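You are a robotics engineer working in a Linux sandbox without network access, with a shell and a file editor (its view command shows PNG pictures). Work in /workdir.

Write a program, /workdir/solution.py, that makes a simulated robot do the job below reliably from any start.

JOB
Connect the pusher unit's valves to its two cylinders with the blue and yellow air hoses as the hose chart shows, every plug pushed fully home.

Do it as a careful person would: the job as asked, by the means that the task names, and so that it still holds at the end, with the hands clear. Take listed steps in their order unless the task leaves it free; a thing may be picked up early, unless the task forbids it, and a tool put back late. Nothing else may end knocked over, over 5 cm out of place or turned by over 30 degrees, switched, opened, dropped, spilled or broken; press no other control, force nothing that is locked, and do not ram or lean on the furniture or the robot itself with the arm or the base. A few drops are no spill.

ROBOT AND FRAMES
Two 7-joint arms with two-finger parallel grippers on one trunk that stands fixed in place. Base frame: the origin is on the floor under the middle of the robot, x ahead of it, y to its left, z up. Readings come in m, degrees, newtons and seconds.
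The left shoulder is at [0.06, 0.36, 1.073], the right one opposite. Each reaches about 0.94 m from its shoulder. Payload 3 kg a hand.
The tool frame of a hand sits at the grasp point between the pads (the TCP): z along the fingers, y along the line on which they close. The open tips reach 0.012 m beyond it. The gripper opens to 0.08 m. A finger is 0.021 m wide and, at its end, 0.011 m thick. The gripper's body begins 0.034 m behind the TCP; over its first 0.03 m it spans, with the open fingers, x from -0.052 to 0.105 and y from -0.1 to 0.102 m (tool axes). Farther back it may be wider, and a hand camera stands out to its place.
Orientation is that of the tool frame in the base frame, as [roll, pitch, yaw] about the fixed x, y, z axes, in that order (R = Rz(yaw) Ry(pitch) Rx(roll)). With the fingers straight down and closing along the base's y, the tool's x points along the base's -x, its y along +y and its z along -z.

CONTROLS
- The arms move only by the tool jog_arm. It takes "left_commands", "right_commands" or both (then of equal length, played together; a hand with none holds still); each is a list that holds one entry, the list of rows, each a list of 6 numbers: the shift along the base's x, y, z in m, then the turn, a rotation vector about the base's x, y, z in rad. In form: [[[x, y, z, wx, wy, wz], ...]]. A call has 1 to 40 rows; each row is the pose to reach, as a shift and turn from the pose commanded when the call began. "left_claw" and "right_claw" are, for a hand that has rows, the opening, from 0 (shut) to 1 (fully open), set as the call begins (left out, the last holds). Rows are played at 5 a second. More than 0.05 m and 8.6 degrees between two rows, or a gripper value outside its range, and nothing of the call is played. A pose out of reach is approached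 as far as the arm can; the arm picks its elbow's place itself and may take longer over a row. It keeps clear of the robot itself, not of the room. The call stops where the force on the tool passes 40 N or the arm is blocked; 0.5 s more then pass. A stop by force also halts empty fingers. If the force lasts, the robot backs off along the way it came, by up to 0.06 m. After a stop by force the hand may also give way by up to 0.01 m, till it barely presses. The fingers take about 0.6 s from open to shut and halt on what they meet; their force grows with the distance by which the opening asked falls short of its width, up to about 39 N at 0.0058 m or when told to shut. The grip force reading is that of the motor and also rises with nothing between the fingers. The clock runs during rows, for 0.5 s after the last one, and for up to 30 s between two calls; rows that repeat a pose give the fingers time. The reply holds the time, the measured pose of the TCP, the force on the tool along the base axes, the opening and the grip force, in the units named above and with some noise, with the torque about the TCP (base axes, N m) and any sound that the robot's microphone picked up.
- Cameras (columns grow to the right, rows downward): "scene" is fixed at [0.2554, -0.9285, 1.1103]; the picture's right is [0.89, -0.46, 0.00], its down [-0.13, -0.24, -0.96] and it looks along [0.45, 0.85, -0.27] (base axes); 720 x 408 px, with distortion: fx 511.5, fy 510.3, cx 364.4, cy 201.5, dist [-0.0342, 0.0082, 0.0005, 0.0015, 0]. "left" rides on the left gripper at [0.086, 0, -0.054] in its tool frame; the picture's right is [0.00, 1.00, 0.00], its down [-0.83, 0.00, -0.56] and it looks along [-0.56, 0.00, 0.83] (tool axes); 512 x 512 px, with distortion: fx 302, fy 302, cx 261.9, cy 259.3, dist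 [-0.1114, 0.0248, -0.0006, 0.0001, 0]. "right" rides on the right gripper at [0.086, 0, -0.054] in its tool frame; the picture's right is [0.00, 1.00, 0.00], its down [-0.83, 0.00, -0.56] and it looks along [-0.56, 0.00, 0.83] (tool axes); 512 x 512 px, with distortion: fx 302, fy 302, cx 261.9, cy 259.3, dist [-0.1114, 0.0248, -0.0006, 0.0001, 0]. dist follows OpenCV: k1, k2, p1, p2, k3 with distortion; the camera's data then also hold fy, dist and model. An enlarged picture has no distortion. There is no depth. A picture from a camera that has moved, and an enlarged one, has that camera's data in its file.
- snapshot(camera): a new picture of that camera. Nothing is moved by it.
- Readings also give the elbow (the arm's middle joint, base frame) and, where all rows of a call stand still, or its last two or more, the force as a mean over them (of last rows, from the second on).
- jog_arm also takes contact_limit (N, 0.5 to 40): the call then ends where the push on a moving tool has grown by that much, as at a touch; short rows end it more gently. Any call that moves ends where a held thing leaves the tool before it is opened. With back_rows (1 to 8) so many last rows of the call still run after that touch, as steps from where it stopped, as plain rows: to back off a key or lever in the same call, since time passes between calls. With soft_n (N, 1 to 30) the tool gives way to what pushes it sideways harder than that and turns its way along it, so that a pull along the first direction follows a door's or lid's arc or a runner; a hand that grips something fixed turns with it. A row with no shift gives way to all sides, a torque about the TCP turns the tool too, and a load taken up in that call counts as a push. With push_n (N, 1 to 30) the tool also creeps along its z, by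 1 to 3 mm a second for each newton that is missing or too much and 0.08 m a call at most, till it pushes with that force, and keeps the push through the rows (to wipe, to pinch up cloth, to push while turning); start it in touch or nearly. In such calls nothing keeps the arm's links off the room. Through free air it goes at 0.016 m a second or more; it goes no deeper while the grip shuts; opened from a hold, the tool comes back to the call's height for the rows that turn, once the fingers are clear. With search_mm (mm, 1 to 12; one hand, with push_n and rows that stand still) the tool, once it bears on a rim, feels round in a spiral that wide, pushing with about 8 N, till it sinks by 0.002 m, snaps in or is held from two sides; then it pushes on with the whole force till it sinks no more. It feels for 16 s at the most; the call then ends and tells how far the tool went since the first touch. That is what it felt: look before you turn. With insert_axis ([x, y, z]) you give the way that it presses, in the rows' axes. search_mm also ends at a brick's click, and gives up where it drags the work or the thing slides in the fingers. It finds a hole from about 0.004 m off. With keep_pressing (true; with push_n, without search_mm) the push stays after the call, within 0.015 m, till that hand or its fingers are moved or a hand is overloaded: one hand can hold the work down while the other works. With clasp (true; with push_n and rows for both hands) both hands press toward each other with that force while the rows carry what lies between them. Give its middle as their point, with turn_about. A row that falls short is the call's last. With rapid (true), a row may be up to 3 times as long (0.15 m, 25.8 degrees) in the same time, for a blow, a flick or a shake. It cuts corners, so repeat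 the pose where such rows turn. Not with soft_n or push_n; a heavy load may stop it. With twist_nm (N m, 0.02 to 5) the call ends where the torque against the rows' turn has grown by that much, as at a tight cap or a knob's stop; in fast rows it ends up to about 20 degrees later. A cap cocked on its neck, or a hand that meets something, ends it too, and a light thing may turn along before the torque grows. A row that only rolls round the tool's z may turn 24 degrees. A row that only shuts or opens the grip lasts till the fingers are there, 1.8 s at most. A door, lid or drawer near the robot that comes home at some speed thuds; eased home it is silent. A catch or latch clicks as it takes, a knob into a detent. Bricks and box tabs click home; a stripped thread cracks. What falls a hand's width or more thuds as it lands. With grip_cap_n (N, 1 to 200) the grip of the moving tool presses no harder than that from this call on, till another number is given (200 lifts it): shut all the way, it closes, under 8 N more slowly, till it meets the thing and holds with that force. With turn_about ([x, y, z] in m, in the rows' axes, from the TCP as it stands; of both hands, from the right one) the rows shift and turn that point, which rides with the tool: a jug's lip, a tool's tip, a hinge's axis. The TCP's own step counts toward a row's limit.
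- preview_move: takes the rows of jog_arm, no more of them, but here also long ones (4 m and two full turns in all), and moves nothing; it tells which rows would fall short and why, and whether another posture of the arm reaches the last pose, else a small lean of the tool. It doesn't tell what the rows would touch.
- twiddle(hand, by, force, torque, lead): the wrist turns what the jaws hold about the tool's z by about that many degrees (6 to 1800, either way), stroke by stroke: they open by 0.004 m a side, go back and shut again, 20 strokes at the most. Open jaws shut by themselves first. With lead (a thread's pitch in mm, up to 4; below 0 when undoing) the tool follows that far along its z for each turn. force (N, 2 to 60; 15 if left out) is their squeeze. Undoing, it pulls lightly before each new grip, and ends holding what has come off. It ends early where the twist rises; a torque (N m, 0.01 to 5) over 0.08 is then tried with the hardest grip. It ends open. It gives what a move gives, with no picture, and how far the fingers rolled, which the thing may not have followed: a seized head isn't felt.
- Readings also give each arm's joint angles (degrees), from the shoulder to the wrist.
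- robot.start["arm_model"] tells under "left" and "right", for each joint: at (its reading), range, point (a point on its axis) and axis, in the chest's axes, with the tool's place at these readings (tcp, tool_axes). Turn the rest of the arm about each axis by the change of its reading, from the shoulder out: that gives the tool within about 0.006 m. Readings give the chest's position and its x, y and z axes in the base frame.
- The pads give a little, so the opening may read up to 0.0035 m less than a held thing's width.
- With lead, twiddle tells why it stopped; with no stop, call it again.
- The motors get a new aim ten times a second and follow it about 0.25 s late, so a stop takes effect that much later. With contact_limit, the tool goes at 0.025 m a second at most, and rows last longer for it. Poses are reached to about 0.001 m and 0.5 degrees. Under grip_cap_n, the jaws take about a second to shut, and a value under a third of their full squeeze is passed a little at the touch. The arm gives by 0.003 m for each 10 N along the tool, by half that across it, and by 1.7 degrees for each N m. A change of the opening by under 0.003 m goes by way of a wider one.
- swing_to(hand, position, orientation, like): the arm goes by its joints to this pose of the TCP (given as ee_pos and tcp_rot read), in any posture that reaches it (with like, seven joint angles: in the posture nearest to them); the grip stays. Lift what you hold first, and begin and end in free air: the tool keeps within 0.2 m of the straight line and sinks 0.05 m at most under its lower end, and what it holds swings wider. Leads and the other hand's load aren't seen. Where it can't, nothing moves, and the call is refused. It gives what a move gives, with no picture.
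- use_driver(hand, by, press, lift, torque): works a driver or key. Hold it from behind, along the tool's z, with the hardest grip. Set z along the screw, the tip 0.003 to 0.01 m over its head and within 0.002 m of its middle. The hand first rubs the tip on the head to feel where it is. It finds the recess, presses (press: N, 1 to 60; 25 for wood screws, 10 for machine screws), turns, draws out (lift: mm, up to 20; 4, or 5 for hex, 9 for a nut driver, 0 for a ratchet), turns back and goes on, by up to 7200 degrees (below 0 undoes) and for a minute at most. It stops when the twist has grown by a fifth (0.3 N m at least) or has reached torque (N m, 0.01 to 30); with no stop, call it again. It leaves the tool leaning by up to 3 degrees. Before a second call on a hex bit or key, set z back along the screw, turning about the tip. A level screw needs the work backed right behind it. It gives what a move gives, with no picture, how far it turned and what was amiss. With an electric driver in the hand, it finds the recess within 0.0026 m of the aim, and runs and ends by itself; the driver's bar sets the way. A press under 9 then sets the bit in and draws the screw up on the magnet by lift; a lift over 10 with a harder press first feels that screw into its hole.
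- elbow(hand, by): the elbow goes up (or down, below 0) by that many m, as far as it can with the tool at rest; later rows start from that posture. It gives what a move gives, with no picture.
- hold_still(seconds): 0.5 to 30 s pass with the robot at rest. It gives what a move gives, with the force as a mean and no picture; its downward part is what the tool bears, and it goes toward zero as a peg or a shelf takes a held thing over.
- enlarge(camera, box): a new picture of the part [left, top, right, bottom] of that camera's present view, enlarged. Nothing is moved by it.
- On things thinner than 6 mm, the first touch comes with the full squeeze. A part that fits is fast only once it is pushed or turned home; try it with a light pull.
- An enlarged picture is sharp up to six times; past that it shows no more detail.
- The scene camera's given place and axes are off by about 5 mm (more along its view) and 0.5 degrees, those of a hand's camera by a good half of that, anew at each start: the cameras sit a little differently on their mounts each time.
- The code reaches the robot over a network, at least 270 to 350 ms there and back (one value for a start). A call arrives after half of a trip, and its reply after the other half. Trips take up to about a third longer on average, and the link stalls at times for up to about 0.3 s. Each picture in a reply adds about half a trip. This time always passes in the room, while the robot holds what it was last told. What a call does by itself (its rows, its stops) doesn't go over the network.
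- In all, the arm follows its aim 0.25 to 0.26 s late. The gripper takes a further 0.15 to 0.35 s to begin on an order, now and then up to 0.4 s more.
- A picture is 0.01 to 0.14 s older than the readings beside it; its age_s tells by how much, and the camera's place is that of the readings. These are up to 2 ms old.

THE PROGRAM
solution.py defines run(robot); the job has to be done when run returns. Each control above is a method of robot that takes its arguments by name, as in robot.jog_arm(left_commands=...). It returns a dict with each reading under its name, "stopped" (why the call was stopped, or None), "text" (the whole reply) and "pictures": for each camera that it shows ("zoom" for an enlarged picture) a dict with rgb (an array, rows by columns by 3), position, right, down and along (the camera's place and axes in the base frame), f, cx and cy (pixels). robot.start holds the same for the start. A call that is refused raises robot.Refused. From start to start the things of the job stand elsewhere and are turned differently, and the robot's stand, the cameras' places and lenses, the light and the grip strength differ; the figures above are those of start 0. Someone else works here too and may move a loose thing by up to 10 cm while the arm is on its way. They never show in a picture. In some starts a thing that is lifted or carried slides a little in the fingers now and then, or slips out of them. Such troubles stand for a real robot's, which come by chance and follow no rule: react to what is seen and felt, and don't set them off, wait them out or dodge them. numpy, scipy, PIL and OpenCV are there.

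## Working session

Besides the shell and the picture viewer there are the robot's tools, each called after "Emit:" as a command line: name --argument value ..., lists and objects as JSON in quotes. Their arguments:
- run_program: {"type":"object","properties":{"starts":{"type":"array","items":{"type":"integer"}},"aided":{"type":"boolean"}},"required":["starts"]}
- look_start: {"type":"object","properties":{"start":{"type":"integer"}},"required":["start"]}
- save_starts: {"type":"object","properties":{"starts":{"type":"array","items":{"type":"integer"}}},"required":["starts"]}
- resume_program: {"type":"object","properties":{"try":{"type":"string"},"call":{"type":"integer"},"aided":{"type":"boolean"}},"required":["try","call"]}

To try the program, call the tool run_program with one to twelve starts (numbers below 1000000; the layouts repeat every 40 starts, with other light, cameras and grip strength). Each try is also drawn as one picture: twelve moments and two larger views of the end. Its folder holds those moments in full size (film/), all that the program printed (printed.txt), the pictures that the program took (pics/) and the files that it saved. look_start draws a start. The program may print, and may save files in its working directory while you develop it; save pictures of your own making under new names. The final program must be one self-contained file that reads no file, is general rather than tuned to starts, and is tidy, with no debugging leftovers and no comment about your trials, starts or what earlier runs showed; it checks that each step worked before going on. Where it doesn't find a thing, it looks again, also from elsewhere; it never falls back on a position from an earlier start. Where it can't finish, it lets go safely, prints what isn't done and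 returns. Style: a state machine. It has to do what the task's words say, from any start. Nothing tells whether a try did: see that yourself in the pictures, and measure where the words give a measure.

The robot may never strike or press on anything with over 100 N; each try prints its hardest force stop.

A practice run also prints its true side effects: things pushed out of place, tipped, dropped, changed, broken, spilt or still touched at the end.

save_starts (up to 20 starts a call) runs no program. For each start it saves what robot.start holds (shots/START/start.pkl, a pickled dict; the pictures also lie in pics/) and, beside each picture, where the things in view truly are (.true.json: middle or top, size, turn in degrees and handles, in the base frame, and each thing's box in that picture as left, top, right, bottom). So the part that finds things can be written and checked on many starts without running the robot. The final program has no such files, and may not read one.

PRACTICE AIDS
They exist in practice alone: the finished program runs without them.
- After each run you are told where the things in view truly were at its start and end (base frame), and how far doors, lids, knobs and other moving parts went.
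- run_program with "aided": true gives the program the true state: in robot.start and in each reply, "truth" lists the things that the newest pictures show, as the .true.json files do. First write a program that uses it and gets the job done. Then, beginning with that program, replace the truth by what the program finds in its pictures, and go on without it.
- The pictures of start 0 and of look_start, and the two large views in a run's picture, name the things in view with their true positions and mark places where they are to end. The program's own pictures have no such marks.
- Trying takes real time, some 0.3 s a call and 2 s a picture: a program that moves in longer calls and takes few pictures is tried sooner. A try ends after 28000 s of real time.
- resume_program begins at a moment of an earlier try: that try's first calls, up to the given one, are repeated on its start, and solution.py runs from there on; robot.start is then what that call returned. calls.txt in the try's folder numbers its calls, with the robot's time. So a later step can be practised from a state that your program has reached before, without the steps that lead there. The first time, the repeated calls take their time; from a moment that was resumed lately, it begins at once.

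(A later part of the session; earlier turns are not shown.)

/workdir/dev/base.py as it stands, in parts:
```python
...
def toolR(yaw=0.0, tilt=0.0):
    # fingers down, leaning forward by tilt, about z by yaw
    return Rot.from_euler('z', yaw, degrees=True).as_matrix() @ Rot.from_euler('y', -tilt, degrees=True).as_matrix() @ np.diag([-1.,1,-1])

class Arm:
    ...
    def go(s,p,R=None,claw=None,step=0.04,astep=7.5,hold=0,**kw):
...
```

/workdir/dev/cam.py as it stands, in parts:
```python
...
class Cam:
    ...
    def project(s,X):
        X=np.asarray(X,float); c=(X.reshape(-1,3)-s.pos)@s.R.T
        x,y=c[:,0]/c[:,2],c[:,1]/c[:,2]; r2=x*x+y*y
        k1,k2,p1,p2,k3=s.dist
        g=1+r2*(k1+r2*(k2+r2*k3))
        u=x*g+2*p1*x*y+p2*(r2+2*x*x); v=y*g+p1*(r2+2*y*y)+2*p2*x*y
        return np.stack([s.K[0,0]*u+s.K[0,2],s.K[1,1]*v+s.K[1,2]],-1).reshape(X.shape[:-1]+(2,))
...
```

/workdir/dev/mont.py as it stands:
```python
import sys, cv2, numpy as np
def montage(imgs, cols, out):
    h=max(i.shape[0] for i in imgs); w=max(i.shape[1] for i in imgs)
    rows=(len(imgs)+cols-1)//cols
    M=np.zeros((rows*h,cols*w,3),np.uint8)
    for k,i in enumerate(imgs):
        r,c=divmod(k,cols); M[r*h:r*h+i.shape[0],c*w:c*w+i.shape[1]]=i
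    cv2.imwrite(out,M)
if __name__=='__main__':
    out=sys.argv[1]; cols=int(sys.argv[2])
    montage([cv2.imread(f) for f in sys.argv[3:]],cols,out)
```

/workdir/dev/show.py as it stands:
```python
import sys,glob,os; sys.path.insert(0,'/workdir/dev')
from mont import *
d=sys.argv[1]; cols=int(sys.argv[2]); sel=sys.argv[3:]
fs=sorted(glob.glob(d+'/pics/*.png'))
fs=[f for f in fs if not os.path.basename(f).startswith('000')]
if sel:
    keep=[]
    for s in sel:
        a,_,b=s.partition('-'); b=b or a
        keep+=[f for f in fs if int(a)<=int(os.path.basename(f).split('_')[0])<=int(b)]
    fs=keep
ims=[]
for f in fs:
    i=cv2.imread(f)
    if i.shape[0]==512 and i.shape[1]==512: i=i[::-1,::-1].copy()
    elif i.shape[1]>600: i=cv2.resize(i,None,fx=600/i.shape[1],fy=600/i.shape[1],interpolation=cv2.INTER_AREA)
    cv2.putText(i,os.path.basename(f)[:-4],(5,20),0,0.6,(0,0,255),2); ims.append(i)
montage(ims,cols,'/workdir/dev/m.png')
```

Emit:
run_program --starts '[1]'

```text
start 1: the program ran to its end; ended at 77 s after 34 calls; force stops 0; side effects: none; picture: runs/006_start1/film.png
truly, at the start (base frame, m): blue air hose middle [0.571, -0.194, 0.743]; blue hose plug middle [0.571, -0.002, 0.747], turned -180.0 degrees; blue hose plug middle [0.573, -0.386, 0.747], turned 0.0 degrees; yellow air hose middle [0.741, -0.094, 0.743]; yellow hose plug middle [0.745, 0.098, 0.747], turned 179.0 degrees; yellow hose plug middle [0.733, -0.285, 0.747], turned -4.0 degrees; blue air hose middle [0.664, -0.282, 0.743]; blue hose plug middle [0.666, -0.09, 0.747], turned 180.0 degrees; blue hose plug middle [0.664, -0.474, 0.747], turned 0.0 degrees; yellow air hose middle [0.734, -0.166, 0.745]; yellow hose plug middle [0.775, 0.021, 0.747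], turned 166.0 degrees; yellow hose plug middle [0.717, -0.356, 0.747], turned -1.0 degrees; guide pillar middle [0.7, 0.225, 0.784], turned 0.0 degrees; cavity insert middle [0.62, 0.315, 0.752], turned 6.0 degrees; guide pillar middle [0.75, 0.225, 0.784], turned 0.0 degrees
truly, at the end (base frame, m): blue air hose middle [0.571, -0.194, 0.743]; blue hose plug middle [0.571, -0.002, 0.747], turned -180.0 degrees; blue hose plug middle [0.573, -0.386, 0.747], turned 0.0 degrees; yellow air hose middle [0.741, -0.094, 0.743]; yellow hose plug middle [0.745, 0.098, 0.747], turned 179.0 degrees; yellow hose plug middle [0.733, -0.285, 0.747], turned -4.0 degrees; blue air hose middle [0.664, -0.282, 0.743]; blue hose plug middle [0.666, -0.09, 0.747], turned 180.0 degrees; blue hose plug middle [0.664, -0.474, 0.747], turned 0.0 degrees; yellow air hose middle [0.734, -0.166, 0.745]; yellow hose plug middle [0.775, 0.021, 0.747], turned 166.0 degrees; yellow hose plug middle [0.717, -0.356, 0.747], turned -1.0 degrees; cavity insert middle [0.62, 0.315, 0.752], turned 6.0 degrees; guide pillar middle [0.7, 0.225, 0.784], turned 0.0 degrees; cavity insert middle [0.62, 0.405, 0.752], turned -97.0 degrees; guide pillar middle [0.75, 0.225, 0.784], turned 0.0 degrees
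s was asked; the commanded pose now lies on the row's line, as far along as the tool got pics [] clock 53.6 real 2.5
   == -0.1984 12 [0.7796, -0.1989, 0.7836] [-1.3 -0.3  0.6] [ 0.04 -0.07  0.02] stopped in row 20 (right hand): the force on the tool changed by as much as was asked; the commanded pose now lies on the row's line, as far along as the tool got
   == [0.7795, -0.1989, 0.7836] [-1.  -0.3  0.8] [ 0.04 -0.07  0.05] [0.024 0.047 0.047]
right go [ 0.755  -0.1984  0.7825] -> [0.7546, -0.1989, 0.7828] [179.9, 11.9, -179.9] F [-1.0, 0.4, 0.4] w 0.022 stop None pics [] clock 56.8 real 0.7
right go [ 0.755  -0.1984  0.7835] -> [0.7547, -0.1997, 0.7841] [-180.0, 18.1, -179.9] F [0.1, -0.8, -0.9] w 0.022 stop None pics [] clock 58.0 real 0.7
right go [ 0.8    -0.1984  0.7835] -> [0.7853, -0.1982, 0.7837] [-179.9, 18.0, -179.9] F [0.6, 0.2, 0.2] w 0.022 stop stopped in row 23 (right hand): the force on the tool changed by as much as was asked; the commanded pose now lies on the row's line, as far along as the tool got pics [] clock 63.6 real 3.2
   == -0.1984 18 [0.7853, -0.1982, 0.7837] [0.6 0.2 0.2] [-0.02 -0.02  0.01] stopped in row 23 (right hand): the force on the tool changed by as much as was asked; the commanded pose now lies on the row's line, as far along as the tool got
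   == [0.7853, -0.1981, 0.7836] [-0.4 -0.2 -0.2] [ 0.   -0.02 -0.03] [ 0.008 -0.05   0.033]
right go [ 0.755  -0.1984  0.7835] -> [0.7534, -0.1995, 0.7835] [-179.9, 18.1, -179.9] F [-0.3, -0.4, -0.6] w 0.022 stop None pics [] clock 66.7 real 0.7
right go [ 0.755  -0.1984  0.784 ] -> [0.7536, -0.1986, 0.7845] [180.0, 22.0, -179.9] F [-0.1, -0.2, -0.7] w 0.022 stop None pics [] clock 67.9 real 0.6
right go [ 0.8    -0.1984  0.784 ] -> [0.7847, -0.1987, 0.7833] [180.0, 22.0, -179.9] F [-0.5, -1.1, -0.4] w 0.0222 stop stopped in row 24 (right hand): the force on the tool changed by as much as was asked; the commanded pose now lies on the row's line, as far along as the tool got pics [] clock 73.5 real 2.2
   == -0.1984 22 [0.7847, -0.1987, 0.7833] [-0.5 -1.1 -0.4] [-0.02 -0.01 -0.03] stopped in row 24 (right hand): the force on the tool changed by as much as was asked; the commanded pose now lies on the row's line, as far along as the tool got
   == [0.7846, -0.1985, 0.7832] [-0.3 -0.9  0.5] [ 0.01  0.   -0.04] [ 0.031 -0.006  0.008]
right go [ 0.755  -0.1984  0.784 ] -> [0.7557, -0.1987, 0.7846] [180.0, 22.1, -179.9] F [0.0, 0.6, -0.4] w 0.0219 stop None pics [] clock 76.6 real 0.6
```

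```bash
cd /workdir; grep == runs/006_start1/printed.txt
```

```text
   == -0.2953 0 [0.7611, -0.2956, 0.7797] [0.  0.1 0.4] [ 0.   -0.01 -0.01] stopped in row 6 (right hand): the force on the tool changed by as much as was asked; the commanded pose now lies on the row's line, as far along as the tool got
   == [0.761, -0.2957, 0.7796] [-0.2  0.1  0.6] [ 0.04  0.01 -0.01] [-0.017  0.054 -0.015]
   == -0.2953 12 [0.7783, -0.295, 0.7826] [-0.6 -0.3  0.7] [0.01 0.02 0.  ] stopped in row 18 (right hand): the force on the tool changed by as much as was asked; the commanded pose now lies on the row's line, as far along as the tool got
   == [0.7783, -0.295, 0.7826] [ 0.  -0.2  0.7] [ 0.   -0.06  0.01] [0.075 0.    0.   ]
   == -0.2953 18 [0.7853, -0.2945, 0.7833] [ 0.7 -0.3  0. ] [-0.01 -0.02  0.04] stopped in row 23 (right hand): the force on the tool changed by as much as was asked; the commanded pose now lies on the row's line, as far along as the tool got
   == [0.7852, -0.2962, 0.7831] [-0.3  0.  -0.2] [-0.01  0.02  0.01] [ 0.031  0.038 -0.046]
   == -0.2953 22 [0.7845, -0.2951, 0.7849] [-1.3 -1.7  0.1] [ 0.02 -0.01  0.  ] stopped in row 23 (right hand): the force on the tool changed by as much as was asked; the commanded pose now lies on the row's line, as far along as the tool got
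   == [0.7846, -0.295, 0.7848] [ 0.2 -0.5  0.9] [-0.04 -0.02  0.01] [ 0.012 -0.035 -0.022]
   == -0.1984 0 [0.7551, -0.1975, 0.7792] [-1.   0.3  0.1] [ 0.02 -0.01  0.01] stopped in row 2 (right hand): the force on the tool changed by as much as was asked; the commanded pose now lies on the row's line, as far along as the tool got
   == [0.7552, -0.1972, 0.779] [-0.8  1.3  0.2] [-0.03 -0.01 -0.01] [-0.005 -0.006  0.02 ]
   == -0.1984 12 [0.7796, -0.1989, 0.7836] [-1.3 -0.3  0.6] [ 0.04 -0.07  0.02] stopped in row 20 (right hand): the force on the tool changed by as much as was asked; the commanded pose now lies on the row's line, as far along as the tool got
   == [0.7795, -0.1989, 0.7836] [-1.  -0.3  0.8] [ 0.04 -0.07  0.05] [0.024 0.047 0.047]
   == -0.1984 18 [0.7853, -0.1982, 0.7837] [0.6 0.2 0.2] [-0.02 -0.02  0.01] stopped in row 23 (right hand): the force on the tool changed by as much as was asked; the commanded pose now lies on the row's line, as far along as the tool got
   == [0.7853, -0.1981, 0.7836] [-0.4 -0.2 -0.2] [ 0.   -0.02 -0.03] [ 0.008 -0.05   0.033]
   == -0.1984 22 [0.7847, -0.1987, 0.7833] [-0.5 -1.1 -0.4] [-0.02 -0.01 -0.03] stopped in row 24 (right hand): the force on the tool changed by as much as was asked; the commanded pose now lies on the row's line, as far along as the tool got
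   == [0.7846, -0.1985, 0.7832] [-0.3 -0.9  0.5] [ 0.01  0.   -0.04] [ 0.031 -0.006  0.008]
```

```bash
cd /workdir; cat dev/base.py dev/cam.py > solution.py; cat >> solution.py <<'E'
def zoom(robot,camera,pic,X,half):
    c=Cam(pic); uv=c.project(np.array(X)); h,w=c.rgb.shape[:2]
    hw=half*w/h
    return robot.enlarge(camera=camera,box=[int(uv[0]-hw),int(uv[1]-half),int(uv[0]+hw),int(uv[1]+half)])
def run(robot):
    sc=robot.start['pictures']['scene']
    R=Arm(robot,'right'); L=Arm(robot,'left')
    r=L.go([0.45,0.25,1.05])
    R.go([0.74,-0.2953,0.9],toolR(0,12),claw=0.28)
    for y,tilt,z,x in [(-0.2953,0,0.780,0.766),(-0.1984,0,0.78,0.758),(-0.2953,12,0.7825,0.783),(-0.1984,12,0.7825,0.784),(-0.1984,16,0.7835,0.789),(-0.385,8,0.782,0.787)]:
        R.go([0.745,y,z],toolR(0,tilt),step=0.02,hold=1)
        R.go([x-0.008,y,z],step=0.005)
        r=R.go([x,y,z],step=0.002,hold=4)
        F=np.array(r['right_mean force']); T=np.array(r['right_torque'])
        print('   ==',y,tilt,r['right_ee_pos'],F,T,np.round(np.cross(F,T)/F.dot(F),3))
        zoom(robot,'scene',sc,np.array([x,y,0.83]),50)
        R.go([0.745,y,z],step=0.02)
E
```

```text
(no output)
```

Emit:
run_program --starts '[13]'

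```text
start 13: the program ran to its end; ended at 56 s after 32 calls; force stops 0; side effects: none; picture: runs/007_start13/film.png
truly, at the start (base frame, m): blue air hose middle [0.622, -0.293, 0.743]; blue hose plug middle [0.651, -0.103, 0.747], turned 172.0 degrees; blue hose plug middle [0.596, -0.483, 0.747], turned -8.0 degrees; yellow air hose middle [0.6, -0.103, 0.743]; yellow hose plug middle [0.59, 0.088, 0.747], turned -177.0 degrees; yellow hose plug middle [0.611, -0.295, 0.747], turned 3.0 degrees; blue air hose middle [0.685, -0.108, 0.743]; blue hose plug middle [0.71, 0.082, 0.747], turned 172.0 degrees; blue hose plug middle [0.666, -0.299, 0.747], turned -6.0 degrees; yellow air hose middle [0.709, -0.277, 0.743]; yellow hose plug middle [0.722, -0.086, 0.747], turned 171.0 degrees; yellow hose plug middle [0.716, -0.468, 0.747], turned 3.0 degrees; guide pillar middle [0.7, 0.225, 0.784], turned 0.0 degrees
truly, at the end (base frame, m): blue air hose middle [0.622, -0.293, 0.743]; blue hose plug middle [0.651, -0.103, 0.747], turned 172.0 degrees; blue hose plug middle [0.596, -0.483, 0.747], turned -8.0 degrees; yellow air hose middle [0.6, -0.103, 0.743]; yellow hose plug middle [0.59, 0.088, 0.747], turned -177.0 degrees; yellow hose plug middle [0.611, -0.295, 0.747], turned 3.0 degrees; blue air hose middle [0.685, -0.108, 0.743]; blue hose plug middle [0.71, 0.082, 0.747], turned 172.0 degrees; blue hose plug middle [0.666, -0.299, 0.747], turned -6.0 degrees; yellow air hose middle [0.709, -0.277, 0.743]; yellow hose plug middle [0.722, -0.086, 0.747], turned 171.0 degrees; yellow hose plug middle [0.716, -0.468, 0.747], turned 3.0 degrees; bronze filter middle [0.755, -0.62, 0.757], turned 0.0 degrees; bronze filter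 middle [0.705, -0.62, 0.757], turned 0.0 degrees; bronze filter middle [0.805, -0.62, 0.757], turned 0.0 degrees; cavity insert middle [0.62, 0.315, 0.752], turned 6.0 degrees
0.7798, -0.2945, 0.7817] [179.7, 12.5, -179.0] F [-7.9, -1.1, 0.4] w 0.0224 stop None pics [] clock 27.4 real 1.2
   == -0.2953 12 [0.7798, -0.2945, 0.7817] [-9.05 -1.4   1.53] [ 0.13 -0.4   0.43] [0.    0.047 0.044]
right go [ 0.745  -0.2953  0.7825] -> [0.7437, -0.2953, 0.7838] [179.9, 12.1, -179.8] F [0.0, 1.2, 0.0] w 0.0224 stop None pics [] clock 29.2 real 0.7
right go [ 0.745  -0.1984  0.7825] -> [0.7437, -0.1998, 0.7833] [179.9, 11.9, -179.8] F [0.9, 0.1, -0.5] w 0.0224 stop None pics [] clock 31.2 real 0.9
right go [ 0.776  -0.1984  0.7825] -> [0.7754, -0.1975, 0.7824] [179.9, 11.9, -179.8] F [-0.1, 0.3, -0.9] w 0.0224 stop None pics [] clock 33.5 real 1.2
right go [ 0.784  -0.1984  0.7825] -> [0.7812, -0.1984, 0.7834] [179.7, 12.7, -179.1] F [-10.4, -2.6, 2.6] w 0.0224 stop None pics [] clock 36.1 real 1.0
   == -0.1984 12 [0.7812, -0.1984, 0.7834] [-10.94  -2.13   2.19] [ 0.2  -0.54  0.56] [-0.     0.051  0.049]
right go [ 0.745  -0.1984  0.7825] -> [0.7457, -0.1959, 0.7834] [180.0, 12.0, -180.0] F [-0.2, 0.0, 0.6] w 0.0224 stop None pics [] clock 38.1 real 0.6
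right go [ 0.745  -0.1984  0.7835] -> [0.7467, -0.1972, 0.7842] [180.0, 15.8, 179.9] F [-0.3, 0.1, -0.1] w 0.0224 stop None pics [] clock 39.3 real 0.6
right go [ 0.781  -0.1984  0.7835] -> [0.7804, -0.1983, 0.7841] [-179.9, 15.7, -180.0] F [-1.0, -0.1, -1.0] w 0.0224 stop None pics [] clock 41.8 real 1.1
right go [ 0.789  -0.1984  0.7835] -> [0.7852, -0.1979, 0.7847] [179.7, 16.2, -179.6] F [-15.1, -3.6, 5.4] w 0.0226 stop None pics [] clock 44.5 real 1.0
   == -0.1984 16 [0.7852, -0.1979, 0.7847] [-14.77  -3.25   5.04] [ 0.23 -0.34  0.28] [0.003 0.021 0.023]
right go [ 0.745  -0.1984  0.7835] -> [0.744, -0.1976, 0.7851] [179.9, 16.1, 179.9] F [0.3, -0.6, -1.3] w 0.0222 stop None pics [] clock 46.4 real 1.0
right go [ 0.745 -0.385  0.782] -> [0.7442, -0.3843, 0.7814] [179.9, 8.2, 179.9] F [-0.2, -0.5, -0.4] w 0.0222 stop None pics [] clock 49.4 real 1.2
right go [ 0.779 -0.385  0.782] -> [0.7784, -0.385, 0.7823] [179.9, 8.2, 179.9] F [-0.7, -0.2, 0.6] w 0.0222 stop None pics [] clock 51.7 real 0.9
right go [ 0.787 -0.385  0.782] -> [0.7867, -0.3848, 0.7826] [179.9, 8.2, 179.9] F [-0.3, -0.2, -1.0] w 0.0222 stop None pics [] clock 54.3 real 1.7
   == -0.385 8 [0.7867, -0.3848, 0.7826] [-0.26 -0.06  0.29] [-0.01 -0.03 -0.03] [ 0.068 -0.069  0.046]
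right go [ 0.745 -0.385  0.782] -> [0.745, -0.3843, 0.7824] [179.9, 8.4, 179.9] F [0.4, 0.0, 0.5] w 0.0222 stop None pics [] clock 56.2 real 0.9
```

```bash
cd /workdir; grep == runs/007_start13/printed.txt; python3 dev/show.py runs/007_start13 3
```

```text
   == -0.2953 0 [0.7638, -0.2959, 0.7792] [-10.85  -2.45   3.85] [ 0.32 -0.68  0.46] [0.011 0.045 0.059]
   == -0.1984 0 [0.7555, -0.198, 0.7788] [-10.21  -1.64   0.23] [ 0.04 -0.49 -0.08] [ 0.002 -0.008  0.047]
   == -0.2953 12 [0.7798, -0.2945, 0.7817] [-9.05 -1.4   1.53] [ 0.13 -0.4   0.43] [0.    0.047 0.044]
   == -0.1984 12 [0.7812, -0.1984, 0.7834] [-10.94  -2.13   2.19] [ 0.2  -0.54  0.56] [-0.     0.051  0.049]
   == -0.1984 16 [0.7852, -0.1979, 0.7847] [-14.77  -3.25   5.04] [ 0.23 -0.34  0.28] [0.003 0.021 0.023]
   == -0.385 8 [0.7867, -0.3848, 0.7826] [-0.26 -0.06  0.29] [-0.01 -0.03 -0.03] [ 0.068 -0.069  0.046]
```

View /workdir/dev/m.png

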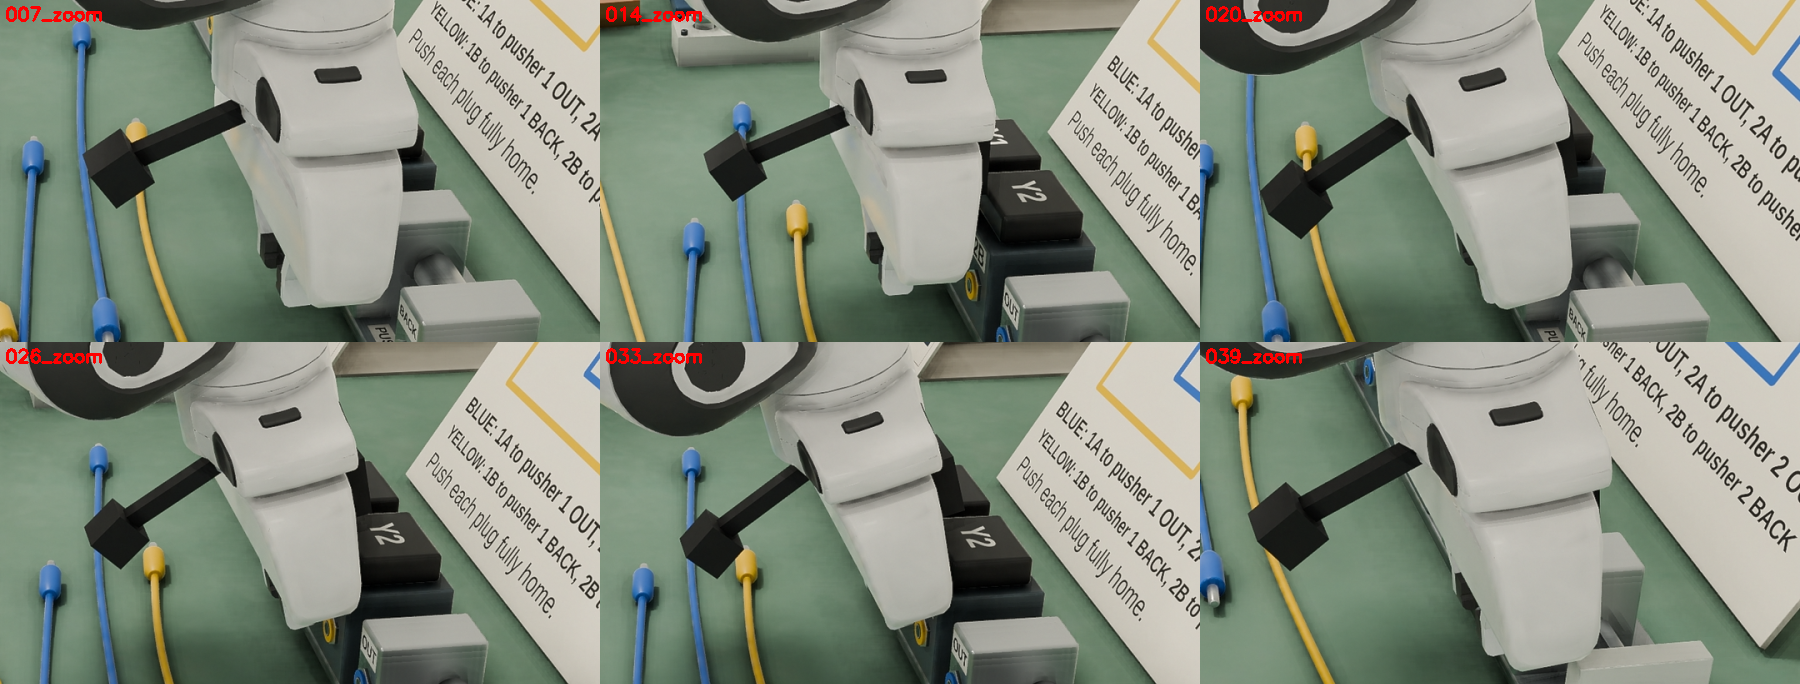

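```bash
cd /workdir; cat dev/base.py dev/cam.py > solution.py; cat >> solution.py <<'E'
def zoom(robot,camera,pic,X,half):
    c=Cam(pic); uv=c.project(np.array(X)); h,w=c.rgb.shape[:2]
    hw=half*w/h
    return robot.enlarge(camera=camera,box=[int(uv[0]-hw),int(uv[1]-half),int(uv[0]+hw),int(uv[1]+half)])
def extra(r):
    return [l for l in r['text'].split('\n') if not l.startswith(('left','right','chest','clock'))], [k for k in r if not k.startswith(('left','right','chest','clock'))]
def run(robot):
    sc=robot.start['pictures']['scene']
    R=Arm(robot,'right'); L=Arm(robot,'left')
    r=L.go([0.35,0.45,1.1])
    p=np.array([0.5,-0.4,1.02]); d=p-sc['position']; az=np.degrees(np.arctan2(d[1],d[0]))
    P=[]
    for yaw in [az+180-90,az+180-180,az-90,]:
        r=R.go(p,toolR(yaw,0),claw=0.3,hold=3)
        P.append((r['right_ee_pos'],r['right_tcp_rot'],zoom(robot,'scene',sc,p+[0,0,0.04],80)['pictures']['zoom']))
    r=R.go(p,toolR(az+90,0)); r=R.go(p,toolR(az+180,0),hold=3)
    P.append((r['right_ee_pos'],r['right_tcp_rot'],zoom(robot,'scene',sc,p+[0,0,0.04],80)['pictures']['zoom']))
    pickle.dump(P,open('P.pkl','wb'))
    r=R.go(p,toolR(az+60,0)); r=R.go(p,toolR(0,0))
    tilt=20
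    c=np.array([0.664,-0.474,0.747]); h=np.array([0,-1.,0])
    g=c-0.010*h; g[2]=0.740+0.0155
    R.go(g+[0,0,0.05],toolR(-90,tilt),claw=0.35,hold=2)
    r=R.go(g+[0,0,0.005],step=0.01)
    r=R.go(g+[0,0,-0.006],step=0.001,contact_limit=4); print('TABLE',r['right_ee_pos'],r['right_torque'])
    R.p=np.array(r['right_ee_pos']); g[2]=R.p[2]+0.001
    r=R.go(g,hold=1)
    r=R.go(g,claw=0,hold=5); g=np.array(r['right_ee_pos'])
    robot.snapshot(camera='right')
    R.go(g+[0,0,0.04],step=0.01)
    port=np.array([0.799,-0.2953,0.7745]); off=g[2]-0.747
    home=port+[-0.018,0,off]
    R.go(home+[-0.04,0,0.01],toolR(0,tilt),step=0.015,astep=5)
    R.go(home+[-0.022,0,0.012],step=0.01,hold=2)
    robot.enlarge(camera='right',box=[180,280,340,440])
    R.go(home+[-0.016,0,0.0],step=0.01,hold=2)
    for k in range(1,14):
        r=R.go(home+[-0.016+0.002*k,0,0],hold=2)
        print('  ',r['right_torque'],extra(r))
        if r['right_wrist_force'][0]<-28: break
    robot.snapshot(camera='right')
    x=R.p[0]
    for k in range(1,10):
        r=R.go([x-0.002*k,R.p[1],R.p[2]],hold=2)
        if r['right_wrist_force'][0]>8: break
    r=R.go([r['right_ee_pos'][0],R.p[1],R.p[2]],hold=2)
    R.go(R.p,claw=0.3,hold=4)
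    R.go(R.p+[0,0,0.06],step=0.01)
    robot.snapshot(camera='right'); zoom(robot,'scene',sc,home,25)
E
```

```text
(no output)
```

Emit:
run_program --starts '[1]'

```text
start 1: the program ran to its end; ended at 93 s after 48 calls; force stops 0; side effects: none; picture: runs/008_start1/film.png
truly, at the start (base frame, m): blue air hose middle [0.571, -0.194, 0.743]; blue hose plug middle [0.571, -0.002, 0.747], turned -180.0 degrees; blue hose plug middle [0.573, -0.386, 0.747], turned 0.0 degrees; yellow air hose middle [0.741, -0.094, 0.743]; yellow hose plug middle [0.745, 0.098, 0.747], turned 179.0 degrees; yellow hose plug middle [0.733, -0.285, 0.747], turned -4.0 degrees; blue air hose middle [0.664, -0.282, 0.743]; blue hose plug middle [0.666, -0.09, 0.747], turned 180.0 degrees; blue hose plug middle [0.664, -0.474, 0.747], turned 0.0 degrees; yellow air hose middle [0.734, -0.166, 0.745]; yellow hose plug middle [0.775, 0.021, 0.747], turned 166.0 degrees; yellow hose plug middle [0.717, -0.356, 0.747], turned -1.0 degrees; guide pillar middle [0.7, 0.225, 0.784], turned 0.0 degrees; cavity insert middle [0.62, 0.315, 0.752], turned 6.0 degrees; guide pillar middle [0.75, 0.225, 0.784], turned 0.0 degrees
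truly, at the end (base frame, m): blue air hose middle [0.571, -0.194, 0.743]; blue hose plug middle [0.571, -0.002, 0.747], turned -180.0 degrees; blue hose plug middle [0.573, -0.386, 0.747], turned 0.0 degrees; yellow air hose middle [0.741, -0.094, 0.743]; yellow hose plug middle [0.745, 0.098, 0.747], turned 179.0 degrees; yellow hose plug middle [0.733, -0.285, 0.747], turned -4.0 degrees; blue air hose middle [0.66, -0.197, 0.751]; blue hose plug middle [0.656, -0.026, 0.747], turned -22.0 degrees; blue hose plug middle [0.786, -0.295, 0.775], turned 99.0 degrees; yellow air hose middle [0.734, -0.166, 0.745]; yellow hose plug middle [0.775, 0.021, 0.747], turned 166.0 degrees; yellow hose plug middle [0.717, -0.356, 0.747], turned -1.0 degrees; bronze filter middle [0.755, -0.62, 0.757], turned 0.0 degrees; bronze filter middle [0.805, -0.62, 0.757], turned 0.0 degrees; bronze filter middle [0.705, -0.62, 0.757], turned 0.0 degrees; cavity insert middle [0.62, 0.405, 0.752], turned -97.0 degrees
op None pics [] clock 70.0 real 0.9
   [0.02, 0.03, 0.02] (['heard: snap'], ['stopped', 'text', 'heard', 'pictures'])
right go [ 0.783  -0.2953  0.7838] -> [0.7772, -0.2951, 0.7853] [180.0, 19.7, -179.9] F [-12.0, 1.7, 3.5] w 0.0128 stop None pics [] clock 71.5 real 0.9
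   [0.01, -0.01, 0.03] ([], ['stopped', 'text', 'pictures'])
right go [ 0.785  -0.2953  0.7838] -> [0.7773, -0.2951, 0.7853] [-179.9, 19.7, -179.9] F [-19.5, 2.2, 6.6] w 0.0128 stop None pics [] clock 73.0 real 1.2
   [0.02, -0.04, 0.03] ([], ['stopped', 'text', 'pictures'])
right go [ 0.787  -0.2953  0.7838] -> [0.7774, -0.2951, 0.7852] [-179.9, 19.4, -179.9] F [-27.0, 1.2, 8.3] w 0.0128 stop None pics [] clock 74.4 real 1.0
   [0.02, 0.05, -0.01] ([], ['stopped', 'text', 'pictures'])
right go [ 0.789  -0.2953  0.7838] -> [0.7783, -0.2951, 0.7842] [-179.9, 19.0, -179.9] F [-33.0, 0.7, 8.9] w 0.0128 stop None pics [] clock 75.9 real 1.0
   [0.05, 0.2, 0.03] ([], ['stopped', 'text', 'pictures'])
right go [ 0.787  -0.2953  0.7838] -> [0.7783, -0.2951, 0.7841] [-179.9, 19.1, -180.0] F [-28.5, -0.1, 8.5] w 0.0128 stop None pics [] clock 77.8 real 1.1
right go [ 0.785  -0.2953  0.7838] -> [0.7783, -0.2951, 0.784] [-179.9, 19.3, -180.0] F [-19.4, 1.2, 3.7] w 0.0128 stop None pics [] clock 79.3 real 1.2
right go [ 0.783  -0.2953  0.7838] -> [0.7781, -0.2951, 0.7839] [-179.9, 19.6, -179.9] F [-11.1, 1.2, 3.5] w 0.0128 stop None pics [] clock 80.8 real 1.0
right go [ 0.781  -0.2953  0.7838] -> [0.7781, -0.2951, 0.7839] [-180.0, 19.6, -179.9] F [-5.9, 0.5, 0.9] w 0.0128 stop None pics [] clock 82.2 real 0.9
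right go [ 0.779  -0.2953  0.7838] -> [0.778, -0.2952, 0.7838] [180.0, 19.8, -179.9] F [1.7, 3.6, -1.1] w 0.0128 stop None pics [] clock 83.7 real 0.9
right go [ 0.777  -0.2953  0.7838] -> [0.7778, -0.2952, 0.7838] [180.0, 20.0, -179.9] F [7.7, 3.2, -3.3] w 0.0128 stop None pics [] clock 85.1 real 1.1
right go [ 0.775  -0.2953  0.7838] -> [0.7771, -0.295, 0.7838] [-180.0, 20.1, -179.9] F [9.6, 1.4, -3.6] w 0.0128 stop None pics [] clock 86.5 real 0.9
right go [ 0.7771 -0.2953  0.7838] -> [0.7771, -0.2949, 0.7839] [-179.9, 19.9, 180.0] F [0.7, 1.0, -1.5] w 0.0128 stop None pics [] clock 88.0 real 0.8
right go [ 0.7771 -0.2953  0.7838] -> [0.7769, -0.2952, 0.7849] [-179.9, 19.9, 180.0] F [0.9, 0.1, -0.7] w 0.0237 stop None pics [] clock 90.3 real 1.0
right go [ 0.7771 -0.2953  0.8438] -> [0.7757, -0.2943, 0.8444] [-179.9, 19.8, 180.0] F [0.4, 0.4, 1.0] w 0.0237 stop None pics [] clock 92.3 real 1.0
```

```bash
cd /workdir; sed -e 's/stop None pics \[\]//' -e 's/right go//' -e 's/real.*//' runs/008_start1/printed.txt | cut -c1-220 | tail -n +9; python3 dev/show.py runs/008_start1 3
```

```text
 [ 0.664  -0.464   0.8055] -> [0.6641, -0.4629, 0.8059] [179.6, 19.9, 89.8] F [0.1, 0.5, 0.7] w 0.0278  clock 39.0 
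 [ 0.664  -0.464   0.7605] -> [0.6648, -0.4641, 0.7617] [179.6, 20.0, 89.9] F [-0.2, 0.8, -0.3] w 0.0278  clock 41.0 
 [ 0.664  -0.464   0.7495] -> [0.6648, -0.4638, 0.755] [179.7, 19.9, 89.9] F [0.2, -0.1, 0.2] w 0.0282 stop stopped in row 9 (right hand): the force on the tool changed by as much as was asked; the commanded pose now lie
TABLE [0.6648, -0.4638, 0.755] [-0.01, 0.04, 0.03]
 [ 0.664 -0.464  0.756] -> [0.6643, -0.4642, 0.7563] [179.7, 20.0, 89.9] F [0.2, 0.4, -0.1] w 0.0282  clock 45.0 
 [ 0.664 -0.464  0.756] -> [0.6644, -0.4642, 0.7563] [179.7, 20.0, 89.9] F [0.2, 0.0, 0.1] w 0.0128  clock 47.5 
 [ 0.6644 -0.4642  0.7963] -> [0.6634, -0.4641, 0.7979] [179.7, 20.0, 89.9] F [0.8, 0.0, 0.4] w 0.0128  clock 49.8 
 [ 0.741  -0.2953  0.7938] -> [0.7404, -0.2949, 0.7948] [-180.0, 20.0, -179.9] F [0.1, -0.5, 0.5] w 0.0128  clock 54.4 
 [ 0.759  -0.2953  0.7958] -> [0.7583, -0.2956, 0.7955] [-179.9, 20.0, 180.0] F [0.2, -0.2, -1.4] w 0.0128  clock 56.0 
 [ 0.765  -0.2953  0.7838] -> [0.7637, -0.2952, 0.7839] [-179.9, 20.0, 180.0] F [0.4, 0.4, 0.9] w 0.0128  clock 58.3 
 [ 0.767  -0.2953  0.7838] -> [0.7659, -0.2949, 0.7853] [-179.9, 20.1, -180.0] F [-0.6, -0.3, 1.4] w 0.0128  clock 59.7 
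   [0.01, -0.02, 0.03] ([], ['stopped', 'text', 'pictures'])
 [ 0.769  -0.2953  0.7838] -> [0.7679, -0.2948, 0.7852] [-179.9, 20.0, -180.0] F [-2.9, 1.3, 0.5] w 0.0128  clock 61.2 
   [0.04, 0.03, -0.01] ([], ['stopped', 'text', 'pictures'])
 [ 0.771  -0.2953  0.7838] -> [0.77, -0.2948, 0.7851] [-179.9, 20.1, 180.0] F [-3.0, 0.6, 3.4] w 0.0128  clock 62.7 
   [-0.01, -0.07, 0.02] ([], ['stopped', 'text', 'pictures'])
 [ 0.773  -0.2953  0.7838] -> [0.7709, -0.2948, 0.7852] [-179.9, 20.0, -179.9] F [-3.2, 1.6, 1.4] w 0.0128  clock 64.2 
   [0.03, -0.01, 0.05] ([], ['stopped', 'text', 'pictures'])
 [ 0.775  -0.2953  0.7838] -> [0.7722, -0.2949, 0.7852] [-179.9, 20.0, -179.9] F [-6.9, 0.9, 4.1] w 0.0128  clock 65.7 
   [-0.01, -0.05, 0.04] ([], ['stopped', 'text', 'pictures'])
 [ 0.777  -0.2953  0.7838] -> [0.7728, -0.2949, 0.7854] [-179.9, 19.8, -179.9] F [-10.9, 1.7, 2.3] w 0.0128  clock 67.1 
   [0.0, 0.0, 0.0] ([], ['stopped', 'text', 'pictures'])
 [ 0.779  -0.2953  0.7838] -> [0.7751, -0.2951, 0.7852] [-179.9, 19.8, -179.9] F [-7.3, 1.9, 1.9] w 0.0128  clock 68.5 
   [0.04, 0.03, 0.04] ([], ['stopped', 'text', 'pictures'])
 [ 0.781  -0.2953  0.7838] -> [0.777, -0.2951, 0.7853] [180.0, 19.8, -179.9] F [-8.6, 2.5, 2.4] w 0.0128  clock 70.0 
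   [0.02, 0.03, 0.02] (['heard: snap'], ['stopped', 'text', 'heard', 'pictures'])
 [ 0.783  -0.2953  0.7838] -> [0.7772, -0.2951, 0.7853] [180.0, 19.7, -179.9] F [-12.0, 1.7, 3.5] w 0.0128  clock 71.5 
   [0.01, -0.01, 0.03] ([], ['stopped', 'text', 'pictures'])
 [ 0.785  -0.2953  0.7838] -> [0.7773, -0.2951, 0.7853] [-179.9, 19.7, -179.9] F [-19.5, 2.2, 6.6] w 0.0128  clock 73.0 
   [0.02, -0.04, 0.03] ([], ['stopped', 'text', 'pictures'])
 [ 0.787  -0.2953  0.7838] -> [0.7774, -0.2951, 0.7852] [-179.9, 19.4, -179.9] F [-27.0, 1.2, 8.3] w 0.0128  clock 74.4 
   [0.02, 0.05, -0.01] ([], ['stopped', 'text', 'pictures'])
 [ 0.789  -0.2953  0.7838] -> [0.7783, -0.2951, 0.7842] [-179.9, 19.0, -179.9] F [-33.0, 0.7, 8.9] w 0.0128  clock 75.9 
   [0.05, 0.2, 0.03] ([], ['stopped', 'text', 'pictures'])
 [ 0.787  -0.2953  0.7838] -> [0.7783, -0.2951, 0.7841] [-179.9, 19.1, -180.0] F [-28.5, -0.1, 8.5] w 0.0128  clock 77.8 
 [ 0.785  -0.2953  0.7838] -> [0.7783, -0.2951, 0.784] [-179.9, 19.3, -180.0] F [-19.4, 1.2, 3.7] w 0.0128  clock 79.3 
 [ 0.783  -0.2953  0.7838] -> [0.7781, -0.2951, 0.7839] [-179.9, 19.6, -179.9] F [-11.1, 1.2, 3.5] w 0.0128  clock 80.8 
 [ 0.781  -0.2953  0.7838] -> [0.7781, -0.2951, 0.7839] [-180.0, 19.6, -179.9] F [-5.9, 0.5, 0.9] w 0.0128  clock 82.2 
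 [ 0.779  -0.2953  0.7838] -> [0.778, -0.2952, 0.7838] [180.0, 19.8, -179.9] F [1.7, 3.6, -1.1] w 0.0128  clock 83.7 
 [ 0.777  -0.2953  0.7838] -> [0.7778, -0.2952, 0.7838] [180.0, 20.0, -179.9] F [7.7, 3.2, -3.3] w 0.0128  clock 85.1 
 [ 0.775  -0.2953  0.7838] -> [0.7771, -0.295, 0.7838] [-180.0, 20.1, -179.9] F [9.6, 1.4, -3.6] w 0.0128  clock 86.5 
 [ 0.7771 -0.2953  0.7838] -> [0.7771, -0.2949, 0.7839] [-179.9, 19.9, 180.0] F [0.7, 1.0, -1.5] w 0.0128  clock 88.0 
 [ 0.7771 -0.2953  0.7838] -> [0.7769, -0.2952, 0.7849] [-179.9, 19.9, 180.0] F [0.9, 0.1, -0.7] w 0.0237  clock 90.3 
 [ 0.7771 -0.2953  0.8438] -> [0.7757, -0.2943, 0.8444] [-179.9, 19.8, 180.0] F [0.4, 0.4, 1.0] w 0.0237  clock 92.3 
```

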